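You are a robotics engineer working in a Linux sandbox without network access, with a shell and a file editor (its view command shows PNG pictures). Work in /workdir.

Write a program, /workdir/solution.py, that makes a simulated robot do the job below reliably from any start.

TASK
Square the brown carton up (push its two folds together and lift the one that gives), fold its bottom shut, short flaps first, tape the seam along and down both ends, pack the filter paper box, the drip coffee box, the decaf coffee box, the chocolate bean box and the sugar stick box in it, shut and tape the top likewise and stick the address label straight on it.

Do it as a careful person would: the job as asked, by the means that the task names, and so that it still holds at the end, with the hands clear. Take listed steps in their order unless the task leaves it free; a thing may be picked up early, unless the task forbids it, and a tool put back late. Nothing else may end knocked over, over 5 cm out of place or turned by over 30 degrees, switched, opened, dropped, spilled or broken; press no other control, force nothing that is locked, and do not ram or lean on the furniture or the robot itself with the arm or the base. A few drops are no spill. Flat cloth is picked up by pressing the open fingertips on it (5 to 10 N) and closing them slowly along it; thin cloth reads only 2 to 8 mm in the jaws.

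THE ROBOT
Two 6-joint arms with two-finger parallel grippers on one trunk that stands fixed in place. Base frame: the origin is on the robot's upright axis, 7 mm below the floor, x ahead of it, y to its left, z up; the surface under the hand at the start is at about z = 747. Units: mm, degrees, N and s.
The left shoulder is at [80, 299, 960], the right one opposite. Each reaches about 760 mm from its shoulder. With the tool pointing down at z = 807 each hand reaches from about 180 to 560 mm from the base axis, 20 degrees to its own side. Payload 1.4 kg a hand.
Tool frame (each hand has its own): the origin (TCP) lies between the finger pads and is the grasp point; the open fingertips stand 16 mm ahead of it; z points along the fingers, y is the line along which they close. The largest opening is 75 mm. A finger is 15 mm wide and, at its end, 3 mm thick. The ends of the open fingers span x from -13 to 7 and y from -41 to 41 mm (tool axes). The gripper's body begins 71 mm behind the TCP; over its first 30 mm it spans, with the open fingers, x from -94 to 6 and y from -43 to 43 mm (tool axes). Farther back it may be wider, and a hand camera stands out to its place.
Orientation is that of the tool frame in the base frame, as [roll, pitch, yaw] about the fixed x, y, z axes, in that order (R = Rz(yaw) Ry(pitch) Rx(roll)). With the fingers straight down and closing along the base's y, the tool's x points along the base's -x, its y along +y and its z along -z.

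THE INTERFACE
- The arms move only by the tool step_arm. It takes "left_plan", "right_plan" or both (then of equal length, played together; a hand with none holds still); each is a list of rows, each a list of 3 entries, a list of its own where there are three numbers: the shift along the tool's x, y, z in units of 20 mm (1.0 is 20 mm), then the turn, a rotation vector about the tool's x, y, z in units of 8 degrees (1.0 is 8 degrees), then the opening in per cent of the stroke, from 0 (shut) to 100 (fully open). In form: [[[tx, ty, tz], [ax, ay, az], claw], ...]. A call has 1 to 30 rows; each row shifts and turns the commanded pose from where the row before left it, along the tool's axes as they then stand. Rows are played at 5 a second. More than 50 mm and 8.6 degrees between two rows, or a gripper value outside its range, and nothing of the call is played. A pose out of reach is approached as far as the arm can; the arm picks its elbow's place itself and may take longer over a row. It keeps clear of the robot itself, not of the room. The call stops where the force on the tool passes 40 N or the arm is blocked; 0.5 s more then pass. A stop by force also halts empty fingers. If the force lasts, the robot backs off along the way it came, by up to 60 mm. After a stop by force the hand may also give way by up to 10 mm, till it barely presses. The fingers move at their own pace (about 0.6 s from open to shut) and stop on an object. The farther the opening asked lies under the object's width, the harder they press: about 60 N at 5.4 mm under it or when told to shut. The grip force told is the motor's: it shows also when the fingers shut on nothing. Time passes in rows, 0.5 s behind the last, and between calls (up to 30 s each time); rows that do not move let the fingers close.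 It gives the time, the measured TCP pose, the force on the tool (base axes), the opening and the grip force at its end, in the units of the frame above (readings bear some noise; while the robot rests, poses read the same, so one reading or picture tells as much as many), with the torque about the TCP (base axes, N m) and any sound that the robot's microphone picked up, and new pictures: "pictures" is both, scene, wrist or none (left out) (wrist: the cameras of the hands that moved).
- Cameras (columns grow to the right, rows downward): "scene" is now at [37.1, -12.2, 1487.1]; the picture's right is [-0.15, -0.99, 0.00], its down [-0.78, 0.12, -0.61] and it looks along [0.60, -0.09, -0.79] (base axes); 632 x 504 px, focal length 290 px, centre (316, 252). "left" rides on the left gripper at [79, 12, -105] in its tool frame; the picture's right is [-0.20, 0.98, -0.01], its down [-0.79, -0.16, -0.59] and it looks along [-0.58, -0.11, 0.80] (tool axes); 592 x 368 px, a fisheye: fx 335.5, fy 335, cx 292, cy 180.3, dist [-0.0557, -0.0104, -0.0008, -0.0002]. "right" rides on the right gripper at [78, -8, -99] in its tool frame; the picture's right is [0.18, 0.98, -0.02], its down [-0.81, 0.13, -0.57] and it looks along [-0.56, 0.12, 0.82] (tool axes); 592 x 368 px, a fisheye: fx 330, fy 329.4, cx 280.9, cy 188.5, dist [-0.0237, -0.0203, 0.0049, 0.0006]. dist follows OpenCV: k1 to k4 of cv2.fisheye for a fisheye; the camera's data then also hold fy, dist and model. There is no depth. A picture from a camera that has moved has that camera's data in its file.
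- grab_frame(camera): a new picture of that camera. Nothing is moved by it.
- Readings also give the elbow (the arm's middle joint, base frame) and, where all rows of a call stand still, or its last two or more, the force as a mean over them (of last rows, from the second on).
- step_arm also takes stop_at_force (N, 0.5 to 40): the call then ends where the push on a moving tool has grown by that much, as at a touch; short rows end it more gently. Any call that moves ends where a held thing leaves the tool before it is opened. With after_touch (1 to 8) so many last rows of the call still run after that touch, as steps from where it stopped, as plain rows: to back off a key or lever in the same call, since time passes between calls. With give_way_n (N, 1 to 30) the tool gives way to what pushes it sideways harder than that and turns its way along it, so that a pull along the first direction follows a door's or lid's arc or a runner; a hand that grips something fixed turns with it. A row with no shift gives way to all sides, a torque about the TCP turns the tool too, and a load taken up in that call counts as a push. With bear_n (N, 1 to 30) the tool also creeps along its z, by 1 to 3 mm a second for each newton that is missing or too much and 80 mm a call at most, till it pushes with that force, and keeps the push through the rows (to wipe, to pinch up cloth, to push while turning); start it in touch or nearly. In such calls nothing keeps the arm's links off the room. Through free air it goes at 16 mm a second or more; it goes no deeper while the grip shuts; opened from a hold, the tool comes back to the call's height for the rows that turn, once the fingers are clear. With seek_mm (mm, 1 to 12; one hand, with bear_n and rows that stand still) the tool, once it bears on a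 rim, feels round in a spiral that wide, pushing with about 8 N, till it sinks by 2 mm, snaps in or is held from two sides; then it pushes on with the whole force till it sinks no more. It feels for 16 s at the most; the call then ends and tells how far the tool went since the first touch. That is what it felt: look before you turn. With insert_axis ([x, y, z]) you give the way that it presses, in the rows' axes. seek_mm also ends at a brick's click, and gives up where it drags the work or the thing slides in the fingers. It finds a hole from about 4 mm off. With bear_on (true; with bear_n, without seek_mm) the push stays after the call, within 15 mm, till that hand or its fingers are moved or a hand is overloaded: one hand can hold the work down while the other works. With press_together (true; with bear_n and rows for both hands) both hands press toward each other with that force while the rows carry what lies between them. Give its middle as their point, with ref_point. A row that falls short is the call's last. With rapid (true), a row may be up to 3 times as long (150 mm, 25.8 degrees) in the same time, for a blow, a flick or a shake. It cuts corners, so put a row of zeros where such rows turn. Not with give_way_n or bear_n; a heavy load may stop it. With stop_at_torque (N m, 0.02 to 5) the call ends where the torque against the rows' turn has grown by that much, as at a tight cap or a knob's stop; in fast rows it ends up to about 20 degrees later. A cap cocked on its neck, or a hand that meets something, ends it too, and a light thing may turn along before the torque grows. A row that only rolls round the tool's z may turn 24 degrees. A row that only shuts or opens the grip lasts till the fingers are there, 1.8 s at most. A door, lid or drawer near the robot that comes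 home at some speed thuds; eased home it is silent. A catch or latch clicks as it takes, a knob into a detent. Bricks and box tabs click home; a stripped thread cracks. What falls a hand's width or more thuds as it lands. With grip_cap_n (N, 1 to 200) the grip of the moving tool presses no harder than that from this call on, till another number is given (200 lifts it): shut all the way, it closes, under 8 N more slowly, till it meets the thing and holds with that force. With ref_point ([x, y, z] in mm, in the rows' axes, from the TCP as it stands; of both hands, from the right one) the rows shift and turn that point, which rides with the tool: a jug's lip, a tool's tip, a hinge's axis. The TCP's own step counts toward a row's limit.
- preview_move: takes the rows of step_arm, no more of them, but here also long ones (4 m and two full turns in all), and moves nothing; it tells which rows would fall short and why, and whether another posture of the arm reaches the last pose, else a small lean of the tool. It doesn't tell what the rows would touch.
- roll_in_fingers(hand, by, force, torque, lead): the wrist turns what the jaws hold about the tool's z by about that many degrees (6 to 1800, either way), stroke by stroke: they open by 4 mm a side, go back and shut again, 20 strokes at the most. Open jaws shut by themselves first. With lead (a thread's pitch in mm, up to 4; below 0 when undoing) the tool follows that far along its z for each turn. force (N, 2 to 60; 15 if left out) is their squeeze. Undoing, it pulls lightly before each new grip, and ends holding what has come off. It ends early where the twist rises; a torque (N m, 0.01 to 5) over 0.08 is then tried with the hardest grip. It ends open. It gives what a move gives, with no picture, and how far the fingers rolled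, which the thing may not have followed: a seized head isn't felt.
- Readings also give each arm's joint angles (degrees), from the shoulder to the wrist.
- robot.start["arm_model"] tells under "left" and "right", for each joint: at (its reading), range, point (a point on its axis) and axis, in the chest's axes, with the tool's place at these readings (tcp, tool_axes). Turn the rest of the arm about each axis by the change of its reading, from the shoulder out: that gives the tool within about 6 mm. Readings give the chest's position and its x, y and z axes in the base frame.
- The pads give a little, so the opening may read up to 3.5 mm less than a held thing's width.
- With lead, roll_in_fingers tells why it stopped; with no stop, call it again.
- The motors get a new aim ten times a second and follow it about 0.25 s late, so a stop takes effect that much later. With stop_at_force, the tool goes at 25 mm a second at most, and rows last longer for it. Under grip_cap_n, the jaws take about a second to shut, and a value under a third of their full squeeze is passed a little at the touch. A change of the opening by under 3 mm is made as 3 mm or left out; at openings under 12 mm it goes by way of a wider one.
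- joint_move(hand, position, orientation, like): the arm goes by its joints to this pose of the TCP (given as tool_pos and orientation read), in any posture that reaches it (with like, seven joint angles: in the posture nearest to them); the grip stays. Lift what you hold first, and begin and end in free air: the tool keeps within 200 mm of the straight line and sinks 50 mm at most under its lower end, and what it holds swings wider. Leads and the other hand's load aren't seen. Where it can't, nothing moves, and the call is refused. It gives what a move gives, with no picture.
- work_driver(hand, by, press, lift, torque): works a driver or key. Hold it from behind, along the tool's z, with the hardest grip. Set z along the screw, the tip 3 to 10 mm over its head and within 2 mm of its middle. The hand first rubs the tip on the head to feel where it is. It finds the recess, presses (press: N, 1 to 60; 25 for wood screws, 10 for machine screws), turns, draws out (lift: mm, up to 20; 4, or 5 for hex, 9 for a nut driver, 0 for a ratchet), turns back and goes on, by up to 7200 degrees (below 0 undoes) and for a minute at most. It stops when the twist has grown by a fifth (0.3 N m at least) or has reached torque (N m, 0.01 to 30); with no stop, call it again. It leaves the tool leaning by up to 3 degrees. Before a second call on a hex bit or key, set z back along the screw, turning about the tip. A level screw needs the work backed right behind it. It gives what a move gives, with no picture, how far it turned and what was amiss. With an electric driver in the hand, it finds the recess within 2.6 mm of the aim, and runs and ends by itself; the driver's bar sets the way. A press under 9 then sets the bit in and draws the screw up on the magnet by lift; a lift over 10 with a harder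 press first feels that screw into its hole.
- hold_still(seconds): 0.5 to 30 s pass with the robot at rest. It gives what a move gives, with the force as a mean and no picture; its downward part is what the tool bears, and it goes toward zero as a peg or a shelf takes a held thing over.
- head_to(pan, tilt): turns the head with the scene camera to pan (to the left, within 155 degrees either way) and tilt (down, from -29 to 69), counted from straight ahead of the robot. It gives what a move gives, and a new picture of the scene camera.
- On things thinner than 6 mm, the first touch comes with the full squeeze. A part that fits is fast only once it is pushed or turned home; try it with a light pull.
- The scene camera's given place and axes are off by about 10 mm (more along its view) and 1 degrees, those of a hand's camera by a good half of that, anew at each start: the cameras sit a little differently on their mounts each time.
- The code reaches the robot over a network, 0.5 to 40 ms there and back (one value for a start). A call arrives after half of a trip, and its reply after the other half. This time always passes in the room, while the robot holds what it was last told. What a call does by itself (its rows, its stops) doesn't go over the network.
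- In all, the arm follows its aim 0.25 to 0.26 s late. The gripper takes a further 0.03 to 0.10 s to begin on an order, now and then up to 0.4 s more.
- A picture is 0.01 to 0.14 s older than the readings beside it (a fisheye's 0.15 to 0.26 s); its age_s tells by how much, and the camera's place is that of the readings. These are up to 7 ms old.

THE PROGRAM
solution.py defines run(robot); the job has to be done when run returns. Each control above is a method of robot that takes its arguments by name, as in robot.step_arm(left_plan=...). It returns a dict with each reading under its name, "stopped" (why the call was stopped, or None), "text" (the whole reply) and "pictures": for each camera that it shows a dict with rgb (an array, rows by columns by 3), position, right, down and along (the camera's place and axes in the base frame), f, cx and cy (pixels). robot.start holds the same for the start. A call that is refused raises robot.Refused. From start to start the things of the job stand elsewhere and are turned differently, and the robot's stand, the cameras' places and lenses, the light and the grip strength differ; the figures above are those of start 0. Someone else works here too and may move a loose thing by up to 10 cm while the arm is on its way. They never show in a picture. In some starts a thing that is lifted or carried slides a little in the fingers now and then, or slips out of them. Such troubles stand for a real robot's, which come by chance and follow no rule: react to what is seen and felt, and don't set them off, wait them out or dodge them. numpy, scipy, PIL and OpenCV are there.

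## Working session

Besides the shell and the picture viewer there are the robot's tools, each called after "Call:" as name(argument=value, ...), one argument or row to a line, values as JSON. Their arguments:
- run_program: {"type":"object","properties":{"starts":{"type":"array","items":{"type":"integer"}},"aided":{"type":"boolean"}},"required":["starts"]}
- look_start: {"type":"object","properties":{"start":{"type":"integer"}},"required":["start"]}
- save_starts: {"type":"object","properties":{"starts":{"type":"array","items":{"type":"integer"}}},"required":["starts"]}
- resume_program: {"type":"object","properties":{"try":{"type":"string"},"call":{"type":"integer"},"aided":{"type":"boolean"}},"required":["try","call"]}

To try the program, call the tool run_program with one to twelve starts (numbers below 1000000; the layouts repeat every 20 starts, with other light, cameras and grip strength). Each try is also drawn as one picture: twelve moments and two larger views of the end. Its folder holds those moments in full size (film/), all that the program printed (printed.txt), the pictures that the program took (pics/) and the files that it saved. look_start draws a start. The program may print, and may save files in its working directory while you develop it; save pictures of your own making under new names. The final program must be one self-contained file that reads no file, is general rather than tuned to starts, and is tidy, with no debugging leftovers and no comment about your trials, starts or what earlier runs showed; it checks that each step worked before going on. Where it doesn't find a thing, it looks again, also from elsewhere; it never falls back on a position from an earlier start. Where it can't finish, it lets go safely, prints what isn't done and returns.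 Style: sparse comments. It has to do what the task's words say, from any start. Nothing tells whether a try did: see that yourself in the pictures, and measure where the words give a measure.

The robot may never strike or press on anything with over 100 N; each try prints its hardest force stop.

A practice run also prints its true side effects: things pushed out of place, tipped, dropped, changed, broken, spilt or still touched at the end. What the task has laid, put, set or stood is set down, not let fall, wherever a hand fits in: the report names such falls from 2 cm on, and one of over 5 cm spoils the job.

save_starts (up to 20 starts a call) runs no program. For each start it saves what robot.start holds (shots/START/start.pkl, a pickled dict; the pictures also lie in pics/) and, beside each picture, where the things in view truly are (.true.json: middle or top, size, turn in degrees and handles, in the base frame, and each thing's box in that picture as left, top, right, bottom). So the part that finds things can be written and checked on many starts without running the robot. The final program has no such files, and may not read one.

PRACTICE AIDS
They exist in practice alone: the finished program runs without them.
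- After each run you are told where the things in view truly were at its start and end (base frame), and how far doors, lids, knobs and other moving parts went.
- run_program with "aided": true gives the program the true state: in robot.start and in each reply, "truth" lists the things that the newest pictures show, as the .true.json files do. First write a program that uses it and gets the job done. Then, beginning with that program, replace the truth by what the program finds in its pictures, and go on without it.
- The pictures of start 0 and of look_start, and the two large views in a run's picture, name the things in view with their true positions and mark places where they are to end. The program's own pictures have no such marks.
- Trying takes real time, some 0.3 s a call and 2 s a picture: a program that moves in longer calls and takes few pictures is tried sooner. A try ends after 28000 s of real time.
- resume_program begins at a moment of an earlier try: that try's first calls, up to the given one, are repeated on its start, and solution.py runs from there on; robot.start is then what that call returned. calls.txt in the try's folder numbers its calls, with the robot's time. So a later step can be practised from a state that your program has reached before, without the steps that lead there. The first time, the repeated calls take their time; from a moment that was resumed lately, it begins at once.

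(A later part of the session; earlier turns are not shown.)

```bash
cd /workdir && cat src/see.py
```

```text
# Hue, saturation and lightness ranges, in log chromaticity about the camera's white.
COLOURS = {"table": (95, 160, 0.14, 9, 0), "carton": (-82, -30, 0.12, 0.58, 0), "red": (-33, 24, 0.45, 9, 0),
           "handle": (-47, 24, 0.45, 9, 0), "roll": (-75, -30, 0.45, 9, 0),
           "label": (-180, 180, 0, 0.22, 1.45), "sheet": (-180, 180, 0, 0.2, 1.1),
           "filter paper box": (-180, 180, 0, 0.2, 1.15), "drip coffee box": (-73, -34, 0.55, 9, 0),
           "decaf coffee box": (163, 200, 0.33, 9, 0), "chocolate bean box": (0, 60, 0.2, 0.8, 0),
           "sugar stick box": (-105, -73, 0.45, 9, 0)}


def chroma(view):
    smooth = cv2.GaussianBlur(view.rgb.astype(np.float32), (0, 0), 0.7)
    logs = np.log(smooth + 8)
    return logs[..., 0] - logs[..., 1] + 1j * (logs[..., 2] - logs[..., 1]), smooth.mean(2)


def middling(tints):
    return np.median(tints.real) + 1j * np.median(tints.imag)


def white_balance(views):
    """A camera's tint on white things; the table's lightness and tint; the saturation of any broad green surface."""
    tint, light = (np.array(a) for a in zip(*map(chroma, views)))
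    pale = (np.abs(tint - (0.06 - 0.12j)) < 0.22) & (light < 225)
    white = middling(tint[pale & (light > np.percentile(light[pale], 96))])
    table = ((tint - white) * np.exp(-2.3j)).real > 0.15
    green = (np.abs(np.angle(white - tint, deg=True) - 5) < 25) & (np.abs(np.abs(tint - white) - 0.32) < 0.17)
    return white, np.median(light[table]), middling(tint[table]) - white, abs(middling(tint[green]) - white) if green.mean() > 0.01 else 0


def coloured(view, name):
    if not hasattr(view, "tint"):
        tint, light = chroma(view)
        view.tint, view.light = (tint - view.white[0]) * (light < 236), light / view.white[1]
    first, last, weakest, strongest, darkest = COLOURS[name]
    hue, strength = np.angle(view.tint, deg=True), np.abs(view.tint)
    if name == "decaf coffee box":
        weakest = max(weakest, view.white[3] + 0.12)
    return ((hue - first) % 360 <= last - first) & (strength >= weakest) & (strength < strongest) & (view.light > darkest)


def bare(view):
    return coloured(view, "table") & (np.abs(view.tint / view.white[2] - 1) < 0.45)


def grown(mask, by):
    return cv2.dilate(mask.astype(np.uint8), np.ones((2 * by + 1,) * 2, np.uint8)) > 0


def blobs(mask, least):
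    """The mask's patches, largest first, each as its outline."""
    outlines = cv2.findContours(mask.astype(np.uint8), cv2.RETR_EXTERNAL, cv2.CHAIN_APPROX_NONE)[0]
    return [c[:, 0] for c in sorted(outlines, key=cv2.contourArea, reverse=True) if cv2.contourArea(c) >= least]


def filled(view, outlines):
    return cv2.drawContours(np.zeros(view.rgb.shape[:2], np.uint8), list(outlines), -1, 1, -1) > 0


def hidden(cell, view, point=None, skip=()):
    """The pixels that the robot covers, and known things that are nearer than the point."""
    eye = view.T[:3, 3]
    mask = view.cover([PLATE.corners()] * (view.camera == "scene"), 2).astype(np.uint8)
    for hand, (q, width) in view.hands.items():
        balls = arm_balls(hand, q, hand_balls(width), whole=True)
        for *centre, radius in balls[:32] if hand == view.camera else balls:
            if (centre - eye) @ view.T[:3, 2] > radius:
                at = view.project(centre + (radius + 5) * np.vstack([view.T[:3, :3].T, np.zeros(3)]))
                cv2.circle(mask, tuple(at[3].astype(int).tolist()), int(np.linalg.norm(at - at[3], axis=1).max() * 1.1) + 1, 1, -1)
    if point is not None:
        nearer = [b for b in cell.solids("table", "trunk", *skip).blocks if b.T[2, 3] + b.size.max() / 2 > point[2]
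                  and np.linalg.norm(b.T[:3, 3] - eye) < np.linalg.norm(point - eye) and (b.T[:3, 3] - eye) @ view.T[:3, 2] > 30]
        mask |= view.cover([b.balls(60)[:, :3] for b in nearer])
    return mask > 0


def match(layers, start, span, samples=60):
    """Fit outlines to pictures. Each layer is a view, its pixels' weights, and the convex parts shape(v) to lay over them.
    Gives the parameters v that cover the most weight, how well the first layer is filled, and that weight."""
    start, span = np.array(start, float), np.array(span, float)
    windows = []
    for view, weights, shape in layers:
        seen = view.project(np.vstack([p for step in np.vstack([np.diag(span), -np.diag(span)]) for p in shape(start + step)]))
        low, high = (np.clip(p, 0, weights.shape[::-1]).astype(int) for p in (seen.min(0) - 8, seen.max(0) + 8))
        if (high - low).min() < 4:
            return start, 0.0, 0.0
        zoom = 360 / (high - low).max()
        field = cv2.resize(weights[low[1]:high[1], low[0]:high[0]].astype(np.float32), None, fx=zoom, fy=zoom)
        windows.append((view, shape, low, zoom, field, cv2.GaussianBlur(field, (0, 0), max(2, 0.9 * zoom))))

    def drawn(v, view, shape, low, zoom, field, _):
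        canvas, parts = np.zeros(field.shape, np.uint8), shape(v)
        points = 8 * ((view.project(np.vstack(parts)) - low + 0.5) * zoom - 0.5)
        for part in np.split(np.clip(points, -1e5, 1e5).astype(np.int32), np.cumsum([len(p) for p in parts])[:-1]):
            cv2.fillConvexPoly(canvas, cv2.convexHull(part), 1, shift=3)
        return canvas

    def score(v):
        doubt, canvases = 0.002 * np.sum(((v - start) / span) ** 2), [drawn(v, *w) for w in windows]
        return sum((cv2.mean(w[5], c)[0] - doubt) * cv2.countNonZero(c) / w[3] ** 2 for w, c in zip(windows, canvases))

    v = search(score, start - span, start + span, samples=samples, seeds=[start])[1]
    for step in (1.0, -0.5):
        simplex = v + step * np.vstack([np.zeros(len(v)), np.diag(np.minimum(span, 3))])
        v = minimize(lambda u: -score(u), v, method="Nelder-Mead", options={"initial_simplex": simplex, "xatol": 0.1, "fatol": 9}).x
    covered = windows[0][4][drawn(v, *windows[0]) > 0]
    return v, covered.sum() / (np.maximum(np.abs(covered), 0.2).sum() + 1), score(v)


def weighed(mask, covered):
    return np.where(mask, 1.0, np.where(covered, 0.0, -1.0))


def on_table(cell, view, outline, height=0.0):
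    return view.on_plane(outline, (0, 0, cell.table + height))


def footprint(points):
    """Middle, turn of the longer side, and sides of the smallest rectangle round the points."""
    (x, y), (a, b), turn = cv2.minAreaRect(points[:, :2].astype(np.float32))
    return vec(x, y, wrap(turn + 90 * (b > a), 180)), max(a, b), min(a, b)


def patches(cell, view, mask, height, sizes):
    """The mask's patches over the table whose longer side lies within the sizes, with their footprints."""
    for outline in blobs(mask, 12):
        if view.rays(outline)[:, 2].max() < -0.1:
            middle, length, _ = footprint(on_table(cell, view, outline, height))
            if sizes[0] < length < sizes[1] and cell.inland(middle) > -60:
                yield outline, middle


def find_table(cell, view, points):
    over = points[(np.abs(points[:, :2] - (430, 50)) < (280, 380)).all(1) & (np.abs(points[:, 2] - 755) < 50), 2]
    cell.table = max(over, key=lambda z: np.sum(np.abs(over - z) < 2)) - 13
    cell.blocks["table"] = [Block(pose((600, 0, cell.table - 50)), (1400, 3000, 100))]
    outlines = blobs(opened(bare(view) & ~hidden(cell, view), 3), 1500)
    if not outlines:
        raise Trouble("the table is not in sight")
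    cell.edges = ConvexHull(on_table(cell, view, np.vstack(outlines))[:, :2]).equations


def find_sheet(cell, view):
    """The instruction sheet that stands on the table, to keep clear of it."""
    paper = opened(filled(view, blobs(coloured(view, "sheet") & ~hidden(cell, view), 1500)), 15)
    for outline in blobs(paper, 1500):
        lower = outline[outline[:, 1] > outline[:, 1].max() - 70]
        hull = cv2.approxPolyDP(cv2.convexHull(on_table(cell, view, lower)[:, :2].astype(np.float32)), 20, True)[:, 0]
        sides = [(a, b) for a, b in zip(hull, np.roll(hull, 1, 0)) if abs(a[1] - b[1]) > 200 and cell.inland((a + b) / 2) > 0]
        if sides:
            a, b = min(sides, key=lambda ends: ends[0][0] + ends[1][0])
            turn = wrap(math.degrees(math.atan2(*(a - b)[::-1])) - 90, 180)
            v, quality, _ = match([(view, weighed(paper, False), lambda v: [sheet_block(spot(cell, *v)).corners()])],
                                  (*(a + b) / 2, turn), (40, 60, 12))
            note('sheet', v, round(quality, 2))
            if quality > 0.7:
                cell.blocks.setdefault("sheet", []).append(sheet_block(spot(cell, *v)))


def find_flat_in(cell, view):
    mask = opened(filled(view, blobs(opened(coloured(view, "carton"), 3) & (cell.inland(ground(cell, view)) > 0), 500)), 9)
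    starts = [(*cell.flat[:2, 3], heading(cell.flat))] if cell.flat is not None else []
    for _, (x, y, turn) in patches(cell, view, mask, 8, (250, 520)):
        starts.append((*((x, y) + 75 * rz(wrap(turn - 90, 180))[:2, 1]), wrap(turn - 90, 180)))
    for start in starts:
        weights = carton_weights(cell, view, vec(*start[:2], cell.table))
        v, quality, _ = match([(view, weights, lambda v: [flat_block(spot(cell, *v)).corners()])], start, (50, 50, 20))
        vnote('flat', v, round(quality, 2))
        if quality > 0.7 and abs(v[2]) < 65:
            cell.card_light = np.median(view.light[view.cover([flat_block(spot(cell, *v)).corners()]) & (weights > 0)])
            return spot(cell, *v)


def ground(cell, view):
    rays = view.rays(np.dstack(np.indices(view.rgb.shape[:2])[::-1]))
    return view.T[:3, 3] + rays * ((cell.table - view.T[2, 3]) / np.minimum(rays[..., 2:], -0.01))


def carton_weights(cell, view, middle):
    """Brown counts for less where the room beyond the table, the tape roll or the orange box may be brown too."""
    brown = opened(coloured(view, "carton") | coloured(view, "roll"), 2) > 0
    similar = [b.corners() for n in ("gun", "sheet", "drip coffee box") for b in cell.blocks.get(n, [])]
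    doubtful = (cell.inland(ground(cell, view)) < 0) | view.cover(similar, 1)
    covered = hidden(cell, view, middle, ["carton"]) | (coloured(view, "sheet") & ("label" in cell.holding.values()))
    weights = weighed(brown | filled(view, blobs(brown & ~doubtful, 500)), covered)
    return np.where((doubtful | hidden(cell, view)) & (weights > 0), 0.3, weights)


def find_gun_in(cell, view, expected=None):
    mask = coloured(view, "red")
    found = [middle[:2] for _, middle in patches(cell, view, opened(mask, 2), 48, (55, 190))]
    starts = [] if expected is None else [(*expected[:2, 3], heading(expected))]
    for hub, handle in itertools.permutations(found, 2):
        if 100 < np.linalg.norm(hub - handle) < 155:
            turn = math.degrees(math.atan2(*(hub - handle)[::-1])) - 12
            starts.append((*(hub - rz(turn)[:2, :2] @ (32, 11)), turn))
    layer = view, weighed(mask, hidden(cell, view)), lambda v: gun_parts(raised(spot(cell, *v), 29), view)[:2]
    for start in starts:
        v, quality, _ = match([layer], start, (15, 15, 10), 10)
        vnote('gun', v, round(quality, 2))
        if quality > 0.7:
            return raised(spot(cell, *v), 29)


def find_label_in(cell, view):
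    fits = []
    for outline, middle in patches(cell, view, opened(coloured(view, "label"), 2), FEEDER[2], (70, 135)):
        face = filled(view, [cv2.convexHull(outline)])
        dark = (view.light < 0.45 * np.median(view.light[face])) & ~bare(view)
        if np.mean(dark[grown(face, 7) & ~grown(face, 2)]) > 0.25:
            fits.append(match([(view, weighed(face, hidden(cell, view)),
                                lambda v: [Block(raised(spot(cell, *v), FEEDER[2]), LABEL).corners()])], (*middle[:2], wrap(middle[2], 90)), (15, 15, 20), 10))
    v, quality, _ = max(fits, key=lambda fit: fit[1], default=(None, 0, 0))
    vnote('label', v, round(quality, 2))
    return raised(spot(cell, *v), FEEDER[2]) if quality > 0.75 else None


def find_box_in(cell, view, name):
    white, known = name == "filter paper box", cell.blocks.get(name, [])
    others = ["gun", "feeder", "sheet"] + [n for n in BOXES if white and n != name] + ["carton"] * (cell.carton is not None)
    mask = coloured(view, name) & ~view.cover([b.corners() for n in others for b in cell.blocks.get(n, [])], 1)
    mask = opened(cv2.morphologyEx((mask & ~hidden(cell, view)).astype(np.uint8), cv2.MORPH_CLOSE, np.ones((3, 3), np.uint8)), 3)
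    fits = []
    for outline, middle in patches(cell, view, mask, 25, (35, 190)):
        patch = filled(view, [cv2.convexHull(outline)])
        lit = np.percentile(view.light[patch], 80)
        if lit < (1.3 if white else 0.6):
            continue
        top = filled(view, [cv2.convexHull(np.argwhere(patch & (view.light > 0.75 * lit))[:, ::-1].astype(np.int32))])
        covered = hidden(cell, view, vec(*middle[:2], cell.table + 20), [name])
        for block in known:
            expected = view.cover([block.corners()])
            shown = expected & ~grown(covered, 1)
            if shown.sum() < 0.85 * expected.sum() and np.sum(shown & patch) > 0.72 * np.sum(shown | patch):
                return block
        for order in ((0, 1, 2), (0, 2, 1), (1, 2, 0)):
            size = BOXES[name][list(order)]
            v, quality, weight = match([(view, weighed(top, covered), lambda v: [lying(cell, v, size).corners()[1::2]]),
                                        (view, 0.5 * weighed(patch, covered | (view.light < 0.55 * lit)),
                                         lambda v: [lying(cell, v, size).corners()])], middle, (25, 25, 90), 30)
            fitted = view.cover([lying(cell, v, size).corners()], 1)
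            vnote('  ', order, round(quality, 2), round(weight / (top.sum() + 0.5 * patch.sum()), 2))
            if quality * np.mean(fitted[patch]) > 0.65:
                doubt = (order[2] != 2) * (0.05 + 0.4 * np.mean(covered[fitted])) + 0.3 * (1 - quality)
                doubt += 0.4 * (abs(cell.felt.get(name, size[1]) - size[1]) > 5)
                fits.append((weight / (top.sum() + 0.5 * patch.sum()) - doubt, lying(cell, v, size)))
    quality, block = max(fits, key=lambda fit: fit[0], default=(0, None))
    vnote(name[:5], round(quality, 2), len(fits))
    return block


def lying(cell, v, size):
    return Block(raised(spot(cell, *v), size[2] / 2), size)


def fit_carton(cell, view, guess, reach):
    """The carton near its guessed place, with the lean of its walls and of its open flaps."""
    end = int(guess.turns > 1)
    loose = 0.01 + 25 * (guess.turns % 2) * (guess.flaps[end] < 45)

    def posed(v):
        carton = Carton(spot(cell, *v[:3]), guess.turns, guess.flaps, v[3])
        carton.flaps[end] = v[4:6]
        return carton

    def shrunk(v):
        carton = posed(v)
        return [p + v[6] / 100 * (carton.body[:3, 3] - p) for p in carton.parts()]

    start = (*guess.place[:2, 3], heading(guess.place), 0, *guess.flaps[end], 1)
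    span = (reach, reach, 8 + reach / 4, 0.01 + 25 * (guess.flaps[0, 0] < 45), *loose, 3)
    weights = carton_weights(cell, view, guess.body[:3, 3] - 40 * UP)
    v, quality, weight = match([(view, weights, shrunk)], start, span, 2 * reach)
    outline = view.cover(posed(v).parts(), 2)
    spill = np.sum((weights == 1) & grown(outline, 12) & ~outline) / max(np.sum((weights != 0) & outline), 1)
    shading = np.mean((view.cover(posed(v).lid()) == (view.light > 0.75 * cell.card_light))[outline & (weights > 0)])
    vnote('  fit', guess.turns, v.round(), round(quality, 2), round(spill, 2), round(shading, 2))
    return quality - 2 * spill, shading, posed(np.r_[v[:4], np.where(guess.flaps[end] < 45, np.minimum(v[4:6], 30), guess.flaps[end])])


def find_carton_in(cell, view, rolls=(0,)):
    """Its outline is much the same however it is rolled; the lit top tells these apart."""
    known, fits = cell.carton, []
    for n in rolls:
        for reach in (25, 130) * (0 <= known.turns + n <= 3):
            quality, shading, carton = fit_carton(cell, view, known.at(known.place, n), reach)
            if quality > 0.6:
                fits.append((quality + shading - 0.15 * abs(n), carton))
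            if quality > 0.82:
                break
    return max(fits, key=lambda fit: fit[0], default=(0, None))[1]


def glances(cell):
    """Pictures to search in: as things stand, with the hands out of the way, then from elsewhere."""
    yield cell.look()
    cell.rest()
    for gaze in ((0, 56), (25, 48), (-25, 48)):
        yield cell.look(gaze=gaze)
    for hand in HANDS:
        if not cell.holding[hand]:
            for T in (chain(hand, vec(*q))[-1] for q in (SURVEY[4], SURVEY[-1])):
                if ease(hand, T, hand_balls(STROKE), cell.solids(beside=hand)) > 15:
                    cell.travel(hand, T, STROKE, dwell=2)
                    yield cell.look(hand)
            cell.rest(hand)


def look_for(cell, name, finder, *args):
    for view in glances(cell):
        found = finder(cell, view, *args)
        if found is not None:
            return found
    raise Trouble("the %s is nowhere to be seen" % name)


def alike(expected, found, within=12):
    return found is not None and gap(expected, found)[0] < within and abs(wrap(heading(found) - heading(expected), 180)) < within


def confirm(cell, name, place, seen_there):
    """The arms may hinder a last look, so a place that a clear look has since borne out is not doubted again."""
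    if not seen_there and not alike(place, cell.doubted, 4):
        cell.doubted = place
        raise Trouble("the %s is not where it was" % name)


def set_carton(cell, carton):
    cell.carton, cell.blocks["carton"] = carton, [carton.block]


def see_carton(cell, rolls=(0,)):
    set_carton(cell, look_for(cell, "carton", find_carton_in, rolls))
    return cell.carton


def confirm_carton(cell):
    if cell.carton is None:
        return confirm(cell, "carton", cell.flat, alike(cell.flat, find_flat_in(cell, cell.look())))
    found = find_carton_in(cell, cell.look())
    confirm(cell, "carton", cell.carton.place, alike(cell.carton.place, found and found.place))


def confirm_box(cell, hand, name):
    """A close look from the hand, which also mends small errors in the box's turn and sideways place."""
    view, box = cell.look(hand), cell.blocks[name][0]
    inside, around = (view.cover([Block(box.T, box.size + (m, m, 0)).corners()]) for m in (0, 50))
    own = coloured(view, name) | (name == "filter paper box") & (np.abs(view.tint) < 0.15) & ~hidden(cell, view)
    own = blobs(opened(own & (inside | around & (cell.inland(ground(cell, view)) > 20)), 3), 300)
    own = filled(view, own and [cv2.convexHull(np.vstack(own))])
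    weights = np.select([own, bare(view), hidden(cell, view)], [1, -1, 0], -0.15)
    v, quality, _ = match([(view, weights, lambda v: [lying(cell, v, box.size).corners()])], (*box.T[:2, 3], heading(box.T)), (15, 15, 20), 20)
    error = inv(box.T) @ lying(cell, v, box.size).T
    note('  hover', error[:2, 3].round(), round(heading(error)), round(quality, 2))
    there = quality > 0.7 and np.all(np.abs((*error[:2, 3], heading(error))) < (27, 14, 22))
    confirm(cell, name, box.T, there)
    if there:
        box.T = box.T @ pose((0, error[1, 3], 0), error[:3, :3])
    return box.T


def see_flat(cell):
    cell.flat = look_for(cell, "flat carton", find_flat_in)
    cell.blocks["carton"] = [flat_block(cell.flat)]
    return cell.flat


def see_gun(cell):
    G = look_for(cell, "tape gun", find_gun_in)
    cell.blocks["gun"] = gun_blocks(G)
    return G


def see_held_gun(cell, hand):
    """The gun's pose in this hand, seen edge on by the head and face on by the other hand; a plate hides much from the left one."""
    expected, pivot = cell.at(hand) @ inv(cell.gun_grip), pose(cell.gun_grip[:3, 3])

    def posed(v):
        return expected @ pivot @ nudge(v) @ inv(pivot)

    def layers(view):
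        red, covered = coloured(view, "red"), hidden(cell, view) & (np.abs(view.tint) < 0.25)
        if view.camera == "left":
            covered |= view.cover([Block(expected @ pose((20, 0, -28)), (140, 140, 0)).balls()[:, :3]])
        return [(view, weighed(coloured(view, "handle"), covered), lambda v: gun_parts(posed(v), view)[:1]),
                (view, weighed(red, covered), lambda v: gun_parts(posed(v), view)[1:2]),
                (view, weighed(red | coloured(view, "roll"), covered), lambda v: gun_parts(posed(v), view))]

    v, quality, _ = match(layers(cell.look(other(hand))) + layers(cell.look()), np.zeros(6), (20, 8, 5, 2, 2, 15))
    note('  held', v.round(1), round(quality, 2))
    if quality < 0.4:
        raise Trouble("the tape gun is not seen in the %s hand" % hand)
    return posed(v)


def see_label(cell):
    cell.label = look_for(cell, "address label", find_label_in)
    cell.blocks["feeder"] = feeder_blocks(cell.label)
    return cell.label


def see_boxes(cell):
    missing = [n for n in BOXES if n not in cell.packed][::-1]
    cell.rest()
    for view in glances(cell):
        for name in missing[:]:
            block = find_box_in(cell, view, name)
            if block:
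                cell.blocks[name] = [block]
                missing.remove(name)
        if not missing:
            return
    if missing != [cell.lost_over_carton]:
        raise Trouble("the %s is nowhere to be seen" % missing[0])
    cell.packed += missing


def get_ready(cell):
    views = survey(cell)
    points = fit_calibration(cell, views)
    cell.white = {c: white_balance([v for v in views if v.camera == c]) for c in HANDS + ("scene",)}
    view = cell.look()
    find_table(cell, view, points)
    find_sheet(cell, view)


def find_things(cell):
    cell.gun_home = see_gun(cell)
    see_label(cell)
    see_flat(cell)
    see_boxes(cell)
```

```bash
cd /workdir && ./lg 080 19 9 | head -40; cat evg.py; cat src/things.py
```

```text
STEP 9 tape the top call 708 t 1365 12:38 cpu 168
carton@709 3 [462 113] 8 off [1 2] 2 shear 0 [59 55] err [-3 -7] 1
steady 18 60 [0.5 -36.6 -43.7 50.5 30.3 25.4]
moved t=1384 l[483 226 843] e[-2 -3 -1] F[-1 7 -1] o0 r[471 -29 847] e[12 -3 3] F[2 -8 -1] o0 C[573 99 802] y-94 t90 bbf=90 btf=53 bw=92 ftf=52 ltf=89
carton@724 3 [493 95] -4 off [8 -4] 2 shear 0 [59 55] err [-2 -8] 1
steady 42 75 [3.6 -31.1 -25.1 50.2 38.9 26.5]
moved t=1414 l[482 229 844] e[-3 0 0] F[-1 7 1] o0 r[457 -24 843] e[-1 3 -1] F[1 -10 0] o0 C[565 102 802] y-96 t90 bbf=90 btf=53 bw=92 ftf=52 ltf=89 r
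carton@739 3 [485 100] -6 off [0 0] 0 shear 0 [59 55] err [-2 -6] 0
 gun hover [0 -1]
 !call 747 stopped in row 2 (right hand): the force on the tool passed its limit at 40 N (the reading
TROUBLE stopped in row 2 (right hand): the force on the tool passed its limit at 40 N (the readings are from after the stop) tape_seam:2522 pick_gun:1
 RESYNC right (np.float64(10.971299147240806), np.float64(2.7365287860290546))
carton@752 3 [485 100] -6 off [0 0] 0 shear 0 [59 55] err [-2 -6] 0
 !call 762 heard: thud
TROUBLE the tape gun is nowhere to be seen tape_seam:2522 pick_gun:1762 see_gun:1322 look_for:1267
carton@768 3 [485 100] -6 off [0 0] 0 shear 0 [59 55] err [-2 -6] 0
TROUBLE the tape gun is nowhere to be seen tape_seam:2522 pick_gun:1762 see_gun:1322 look_for:1267
carton@784 3 [485 100] -6 off [0 0] 0 shear 0 [59 55] err [-2 -6] 0
 RESYNC left (np.float64(9.64127383357372), np.float64(1.7051223294119164))
TROUBLE the tape gun is nowhere to be seen tape_seam:2522 pick_gun:1762 see_gun:1322 look_for:1267
GAVE UP
exec(open('/workdir/dev.py').read());from_ck('');vnote=lambda *a:None
out=[];note=lambda *a:out.append('%s %.2f'%(re.sub(r' +',' ',str(a[1].round().astype(int))).replace('[ ','['),a[2]))
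run=sys.argv[1]
for s in sys.argv[2:]:
    L=sorted(int(f.split('_v')[1][:-4]) for f in glob.glob(f'/workdir/runs/{run}_start{s}/ck_v*.pkl'));out.clear()
    for n in L:
        if n+1 not in L or len(out)>3: continue
        c=from_ck(f'{run}_start{s}/ck_v{n}');v=c.view
        if v.camera=='scene' or c.holding[other(v.camera)]!='gun': continue
        w=from_ck(f'{run}_start{s}/ck_v{n+1}').view
        c.look=lambda cam='scene':w if cam=='scene' else v
        try: see_held_gun(c,other(v.camera))
        except Trouble: pass
    print(s,*out)


LONG, WIDE, HIGH, FLAP, BOARD = 227.0, 157.0, 101.0, 76.0, 3.5


class Carton:
    """The squared carton. place: on the table under its middle, y along it; turns: quarter rolls about y;
    flaps: how far the short and long ones are folded, at the bottom and at the top."""

    def __init__(self, place, turns=0, flaps=None, shear=0.0):
        self.place, self.turns, self.shear = place, turns, shear
        self.flaps = np.array([[90 * (turns > 1)] * 2, [0, 0]] if flaps is None else flaps, float)

    def at(self, place, turns=0):
        return Carton(place, self.turns + turns, self.flaps, self.shear)

    @property
    def ends(self):
        """How far it reaches along its own axis, at the bottom and at the top."""
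        return vec(-1, 1) * (HIGH / 2 + np.maximum(FLAP * np.cos(np.radians(self.flaps.min(1))), BOARD))

    @property
    def height(self):
        return (WIDE / 2, HIGH / 2 + FLAP, WIDE / 2, HIGH / 2 + 2)[self.turns]

    @property
    def body(self):
        return self.place @ pose((0, 0, self.height), ry(90 * self.turns + 90))

    @property
    def rim(self):
        return pose(self.body[:3, 3] + (0, 0, HIGH / 2 + 1), self.place[:3, :3])

    @property
    def block(self):
        low, high = self.ends
        return Block(self.body @ pose((0, 0, (low + high) / 2)), (WIDE + 2, LONG + 6, high - low))

    def hinge(self, bearing):
        """The frame of the flap's hinge that lies this way from the middle: x outward, z up."""
        reach, drop = ((WIDE - BOARD) / 2, 0) if bearing % 180 == 0 else ((LONG - BOARD) / 2, 4)
        return self.rim @ pose(rz(bearing) @ vec(reach, 0, -drop), rz(bearing))

    def shaft(self):
        """All that lies outside the open carton's walls and upright flaps."""
        return [Block(self.hinge(a) @ pose((150 - BOARD / 2, 0, FLAP - 100)), (300, 800, 200)) for a in (0, 90, 180, 270)]

    def parts(self):
        corners = Block(np.eye(4), (WIDE, LONG, HIGH)).corners()
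        parts = [corners]
        for end, angles in zip((-1, 1), np.radians(self.flaps)):
            for axis, angle in zip((1, 0), angles):
                for s in (-1, 1):
                    edge = corners[(corners[:, 2] * end > 0) & (corners[:, axis] * s > 0)]
                    parts.append(np.vstack([edge, edge + FLAP * (end * math.cos(angle) * UP - s * math.sin(angle) * np.eye(3)[axis])]))
        skewed = self.body.copy()
        skewed[:3, 0] = skewed[:3, :3] @ rz(self.shear)[:, 0]
        return [apply(skewed, p) for p in parts]

    def lid(self):
        """The faces that look upward."""
        parts, end = self.parts(), self.turns // 2
        if self.turns % 2:
            return parts[3 + 4 * end:5 + 4 * end] * int(self.flaps[end, 1] > 40)
        corners = np.vstack(parts)
        return [corners[corners[:, 2] > corners[:, 2].max() - 5]]


ROLLER, ROLLER_RADIUS = vec(140, -47, 0), 12.0
GUN_WEIGHT, GUN_MIDDLE = 4.6, vec(18, -3, -5)
GUN_BALLS = np.array([[x, -18, 0, 18] for x in range(-140, -20, 25)]
                     + [[31 + 35 * math.cos(a), 12 + 35 * math.sin(a), 0, 32] for a in np.arange(0, 6.28, 0.8)]
                     + [[110, -30, 0, 28], [140, -47, 15, 14], [140, -47, -15, 14]], float)


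def gun_blocks(G):
    parts = ((-90, -18, -5), (135, 24, 40)), ((31, 8, 0), (112, 112, 58)), ((115, -35, 0), (80, 50, 58))
    return [Block(G @ pose(middle), size) for middle, size in parts]


BOXES = {"filter paper box": vec(100, 55, 28), "drip coffee box": vec(95, 52, 40), "decaf coffee box": vec(95, 52, 40),
         "chocolate bean box": vec(75, 48, 34), "sugar stick box": vec(85, 40, 30)}
LABEL, FEEDER = vec(100, 76, 0), vec(118, 120, 75)
RING = np.array([[math.cos(a), math.sin(a), 0] for a in np.linspace(0, 2 * math.pi, 24, endpoint=False)])


def gun_parts(G, view):
    """The red handle, the red face of the hub that shows in this view, and the roll."""
    face = math.copysign(27, apply(inv(G), view.T[:3, 3])[2])
    roll = np.vstack([55 * RING + (32, 11, z) for z in (-25, 25)])
    return [Block(G @ pose((-88, -18, 0)), (129, 18.5, 27)).corners(), apply(G, 35.5 * RING + (32, 11, face)), apply(G, roll)]


def flat_block(flat):
    return Block(flat @ pose((0, -75, 5)), (253, 372, 10))


def sheet_block(foot):
    return Block(foot @ pose((0, 0, 0), ry(28)) @ pose((2, 0, 148)), (4, 420, 297))


def feeder_blocks(label):
    return [Block(label @ pose((33, 0, -FEEDER[2] / 2)), FEEDER), Block(label, LABEL + (0, 0, 4))]
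```

```bash
cd /workdir && python3 vw.py 080_start241 from=270 | head -30; cat vw.py | head -60
```

```text
280 281 283r 294l 295 305 306 308r 319l 320 332 333 335r 347l 348
# vw.py run_startS n1 n2 ... [z=zoom] [c=x,y,z] [s=w,h] [cols=] : checkpoint views with known blocks drawn
exec(open('/workdir/dev.py').read())
run=sys.argv[1];kw=dict(a.split('=') for a in sys.argv[2:] if '=' in a);ns=[int(a) for a in sys.argv[2:] if '=' not in a]
L=sorted(int(f.split('_v')[1][:-4]) for f in glob.glob(f'/workdir/runs/{run}/ck_v*.pkl'))
if not ns: print(*['%d%s'%(n,{'scene':''}.get(k:=from_ck(f'{run}/ck_v{n}').view.camera,k[0])) for n in L if n>=int(kw.get('from',0))])
ims=[]
for n in ns:
    n=min(L,key=lambda m:abs(m-n));c=from_ck(f'{run}/ck_v{n}');v=c.view;W=np.array(eval(kw.get('s','400,300')))
    z=float(kw.get('z',1.6)) if v.camera=='scene' else W[0]/592
    P=v.project(vec(*eval(kw.get('c','470,150,800')))) if v.camera=='scene' else vec(296,184)
    if v.camera!='scene': z=-z
    A=np.array([[z,0,W[0]/2-z*P[0]],[0,z,W[1]/2-z*P[1]]])
    im=cv2.warpAffine((255*(v.rgb/255.)**0.75).astype(np.uint8),A,tuple(W),flags=cv2.INTER_CUBIC)
    if kw.get('draw','1')=='1':
        parts=[b.corners() for k,g in c.blocks.items() if k not in('trunk','table','carton') for b in g]+(c.carton.parts()[:1] if c.carton else [b.corners() for b in c.blocks.get('carton',[])])
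        for p in parts:
            if apply(inv(v.T),p)[:,2].min()>20: cv2.polylines(im,[cv2.convexHull((v.project(p)*z+A[:,2]).round().astype(np.int32))],True,(0,255,0))
    cv2.putText(im,str(n),(3,12),0,.4,(255,255,0));ims.append(im)
if ims: tile(ims,int(kw.get('cols',3)))
```

```bash
cd /workdir && python3 vw.py 080_start241 280 283 294 295 c=400,0,1000 z=1.2 s=400,260 cols=2 draw=0
```

```text
(no output)
```

View /workdir/v/a.png

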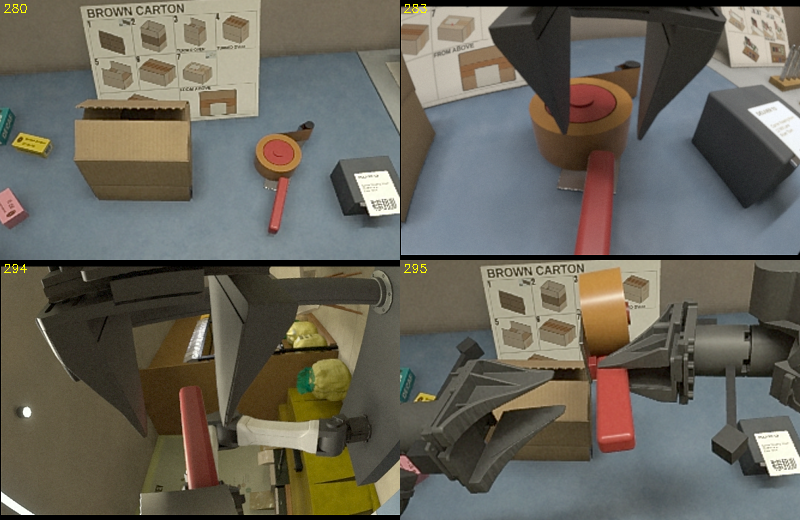

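```bash
cd /workdir && python3 vw.py 080_start19 from=735; sed -n '744,765p' runs/080_start19/calls.txt | cut -c1-170; python3 vw.py 080_start19 739 742 752 753 c=400,-100,780 z=1.2 s=400,260 cols=2 draw=0
```

```text
739 740 742r 752 753 754 756 758 760l 763r 765r 768 769 770 772 774 776l 779r 781r 784 785 786 788 790 792l 796r 798r
744 1432.7 s step_arm
745 1433.5 s step_arm
746 1434.2 s step_arm
747 1435.1 s step_arm
748 1436.3 s joint_move
749 1437.9 s step_arm
750 1441.9 s step_arm
751 1442.6 s joint_move
752 1442.7 s grab_frame
753 1443.5 s grab_frame
754 1443.5 s grab_frame
755 1444.9 s head_to
756 1445.0 s grab_frame
757 1446.6 s head_to
758 1446.7 s grab_frame
759 1449.7 s step_arm
760 1449.7 s grab_frame
761 1452.3 s step_arm
762 1457.3 s step_arm
763 1457.3 s grab_frame
764 1460.5 s step_arm
765 1460.6 s grab_frame
```

View /workdir/v/a.png

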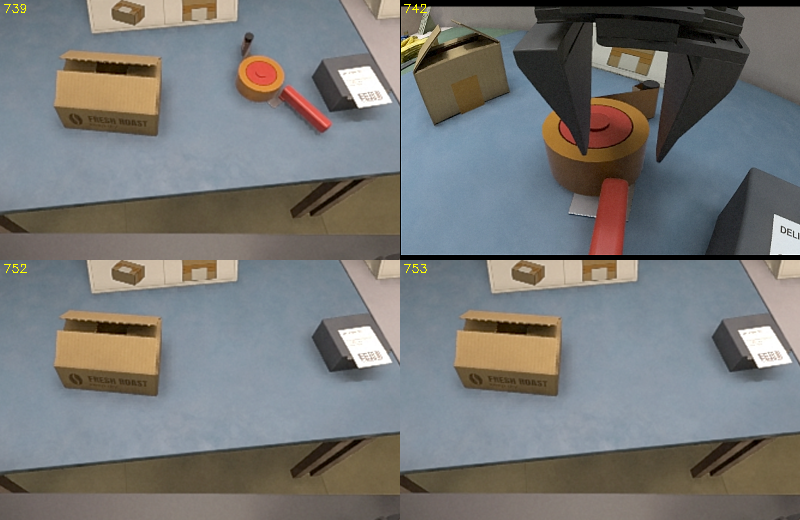

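```bash
cd /workdir && grep -n -A2 '!call 747' runs/080_start19/log.txt | cut -c1-420; grep -n '40 N' runs/080_start19/log.txt | cut -c1-330; grep -h 'passed its limit' runs/07[4-9]_start*/log.txt runs/080_start*/log.txt | grep TROUBLE | sed 's/(the readings[^)]*)//; s/the force on the tool passed its limit//' | cut -c1-200; cat exp/common.py | head -90
```

```text
257:  !call 747 stopped in row 2 (right hand): the force on the tool passed its limit at 40 N (the reading
258-TROUBLE stopped in row 2 (right hand): the force on the tool passed its limit at 40 N (the readings are from after the stop); the commanded pose is now the measured one tape_seam:2522 pick_gun:1769 grip_gun:1755 grip:390
259-  RESYNC right (np.float64(10.971299147240806), np.float64(2.7365287860290546))
28:  !call 141 stopped in row 4 (left hand): the force on the tool passed its limit at 40 N (the readings
29:TROUBLE stopped in row 4 (left hand): the force on the tool passed its limit at 40 N (the readings are from after the stop); the commanded pose is now the measured one square_carton:2494 square_up:1573 span_after:1569 together:1395
257:  !call 747 stopped in row 2 (right hand): the force on the tool passed its limit at 40 N (the reading
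258:TROUBLE stopped in row 2 (right hand): the force on the tool passed its limit at 40 N (the readings are from after the stop); the commanded pose is now the measured one tape_seam:2522 pick_gun:1769 grip_gun:1755 grip:390
TROUBLE stopped in row 20 (left hand):  at 40 N ; the commanded pose is now the measured one square_carton:2331 square_up:1542 together:1354 move:380
TROUBLE stopped in row 7 (left hand):  at 40 N ; the commanded pose is now the measured one make_room:2456 clear_boxes:2152 <genexpr>:2152 fetch_box:2132
TROUBLE stopped in row 4 (left hand):  at 40 N ; the commanded pose is now the measured one square_carton:2494 square_up:1573 span_after:1569 together:1395
TROUBLE stopped in row 2 (right hand):  at 40 N ; the commanded pose is now the measured one tape_seam:2522 pick_gun:1769 grip_gun:1755 grip:390

import os, sys, json, pickle, re, traceback
np.set_printoptions(precision=1,suppress=True,linewidth=200)
START=int(re.search(r'start(\d+)',os.getcwd()).group(1)) if 'start' in os.getcwd() else -1
DRY='DRY' in os.environ
LOG=open('log.txt','w')
def note(*a):
    if DRY and str(a[0])=='>': return
    print(*a,file=LOG,flush=True)
KNOWN={}
def truth(r):
    T={t['name']:t for t in r.get('truth',[])}
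    KNOWN.update(T)
    return T
def cstate(r):
    T=truth(r);s=''
    if 'brown carton' in T: c=T['brown carton'];s+='C%s y%g t%g '%(np.array(c['centre']).astype(int),c['yaw'],c['tilt'])
    for n,t in sorted(T.items()):
        if 'now' in t and abs(t['now'])>2.5 and 'carton' in n and not n.endswith('t wall'): s+=''.join(w[0] for w in n.split()[2:])+'=%.0f '%t['now']
    return s
def show(R,tag,hands=HANDS):
    if DRY: return
    r=R.last
    s='%s t=%.0f '%(tag,r['time_s'])
    for h in ([hands] if isinstance(hands,str) else hands):
        s+='%s%s e%s F%s o%.0f '%(h[0],R.at(h)[:3,3].round().astype(int),(R.at(h)[:3,3]-R.aim(h)[:3,3]).round().astype(int),np.array(r[h+'_force']).round().astype(int),r[h+'_opening'])
    note(re.sub(r'\[ +','[',re.sub(r' +',' ',s)),cstate(R.call('grab_frame',camera='scene')))
_call=Rig.call
NCALL=[0]
def call(self,name,**kw):
    r=_call(self,name,**kw);NCALL[0]+=1;truth(r)
    if DRY: self.heard+=['rip','rip']
    extra=[l for l in r['text'].split('\n') if l and not re.match(r'(heard: (rip|, )+$|time_s|left_|right_|chest|head pan|left joints|right joints|stops so|stopped)',l) and 'mean' not in l and 'picture' not in l.lower()]
    if (extra or r['stopped']) and name!='grab_frame': note('  !call',NCALL[0],(r['stopped'] or '')[:90],*[e.replace('approached as far as the arm can','')[:130] for e in extra])
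    return r
Rig.call=call
_play=Rig.play
def play(self,paths,**kw):
    q={h:solve_arm(h,self.arms[h].sent)[0] for h in HANDS};m=999
    for i in range(0,len(next(iter(paths.values()))),2):
        for h,p in paths.items(): g=Goal(p[i][0]);g.push=p[i][2];q[h]=self.arms[h].strained(g)
        m=min(m,Solids([],moved(inv(FOOTING['left']),arm_balls('left',q['left'],PALM,True))).room(moved(inv(FOOTING['right']),arm_balls('right',q['right'],PALM,True))))
    j=min(solve_arm(h,T)[1] for h,p in paths.items() for T,_,_ in p)
    if j<0.5: note('  edge',round(j,1),*[f.name for f in traceback.extract_stack()[-5:-2]])
    if m<33: note('  tight',round(m),*['%s:%d'%(f.name,f.lineno) for f in traceback.extract_stack()[-5:-2]])
    return _play(self,paths,**kw)
Rig.play=play
def where(): return ' '.join('%s:%d'%(f.name,f.lineno) for f in traceback.extract_tb(sys.exc_info()[2])[1:5])
def away(robot): robot.head_to(pan=150,tilt=-20)
def flat_(o):
    if isinstance(o,dict): return {k:flat_(v) for k,v in o.items()}
    if isinstance(o,list): return [flat_(v) for v in o]
    if type(o).__name__ in ('Cell','Arm','Block','Carton','View'): return ('@',type(o).__name__,flat_({k:v for k,v in o.__dict__.items() if k not in('robot','last','rgb')}))
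    return o
def back_(o):
    if isinstance(o,dict): return {k:back_(v) for k,v in o.items()}
    if isinstance(o,list): return [back_(v) for v in o]
    if isinstance(o,tuple) and len(o)==3 and isinstance(o[0],str) and o[0]=='@':
        c=globals()[o[1]];x=c.__new__(c);x.__dict__.update(back_(o[2]));return x
    return o
def checkpoint(R,name,**extra):
    pickle.dump(dict(cal=(ZERO,FOOTING),cell=flat_(R),known=KNOWN,n=NCALL[0],start=START,extra=flat_(extra)),open('ck_%s.pkl'%name,'wb'))
def resumed(robot,path):
    d=pickle.load(open(path,'rb'));R=back_(d['cell']);R.robot=robot;R.last=robot.start
    R.white={k:(tuple(w)+(0.27,))[:4] for k,w in R.white.items()}
    R.__dict__={'felt':{},'lost_over_carton':None,**R.__dict__}
    KNOWN.update(d['known']);NCALL[0]=d['n'];ZERO.update(d['cal'][0]);FOOTING.update(d['cal'][1])
    if DRY:
        for h in HANDS:
            T=inv(FOOTING[h])@R.arms[h].sent;robot.put(h,T[:3,3],Rotation.from_matrix(T[:3,:3]));robot.r[h+'_opening']=R.arms[h].width
        R.last=dict(robot.r)
    return R,back_(d['extra'])
def tpose(n):
    t=KNOWN[n];return pose(t['centre'],rz(t['yaw']))
def bstate(R,name,F,h='left'):
    if DRY: return
    seen=name in truth(R.call('grab_frame',camera=h));t=KNOWN[name];D=inv(F)@tpose(name);note('   ',name[:5],D[:3,3].round(),round(wrap(heading(D),180)),'tilt',t['tilt'],'' if seen else 'UNSEEN')
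def snap(R,tag):
    if DRY: return
    h='right' if tag=='off' else 'left';R.look(h);R.look();t=KNOWN['address label'];note(tag,NCALL[0],(R.at(h)[:3,3]-R.aim(h)[:3,3]).round(),np.round(R.last[h+'_force']),round(R.opening(h),1),np.round(t['centre']),'y',t['yaw'],'t',t['tilt'])
def cached_ready(R):
    d=pickle.load(open('/workdir/cal/%d.pkl'%(START%20),'rb'));R.head=d['head']
    for h in HANDS: ZERO[h],R.arms[h].mount,FOOTING[h]=d[h];R.arms[h].sent=FOOTING[h]@R.arms[h].sent
    for h in HANDS: R.go(h, chain(h, vec(*PARK))[-1], STROKE, joints=True, speed=200)
    R.__dict__.update(back_(pickle.load(open('/workdir/cal/%d_seen.pkl'%(START%20),'rb'))))
    if DRY and START>=2000:
        dz=DICE.uniform(727,756)-R.table;R.table+=dz;note('table',round(R.table))
        for k in ('flat','gun_home','label'): setattr(R,k,raised(getattr(R,k),dz))
        for k,g in R.blocks.items():
            for b in g*(k!='trunk'): b.T=raised(b.T,dz)
```

```bash
cd /workdir && python3 vw.py 080_start233 from=335; sed -n '338,347p' runs/080_start233/calls.txt | cut -c1-170; grep -A3 '!call 340' runs/080_start233/log.txt | cut -c1-300; ls runs/080_start233 | grep -v ck_; python3 vw.py 080_start233 346 370 c=450,0,780 z=1.1 s=500,300 cols=2 draw=0
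```

```text
346 349 354 357 370 371 372 374 376 378r 380r 384 385 386 388 390 392r 394r
338 658.2 s step_arm
339 662.0 s step_arm
340 664.1 s step_arm
341 664.9 s joint_move
342 666.2 s step_arm
343 667.6 s step_arm
344 671.6 s step_arm
345 675.5 s step_arm
346 675.6 s grab_frame
347 683.0 s step_arm
  !call 340 stopped in row 6 (left hand): the held thing left the tool; the commanded pose is now the  heard: snap, thud
TROUBLE stopped in row 6 (left hand): the held thing left the tool; the commanded pose is now the measured one tape_seam:2524 run_tape:1948 move:383 play:2629
carton@346 1 [472. 331.] 7 off [  8. 198.] 7 shear 0 [90. 90.] err [-4. -1.] 2 tilt 90
steady -21 95 [  7.2 -37.4 -44.   56.6  57.3   3. ]
calls.txt
film
film.png
log.txt
pics
printed.txt
solution.py
```

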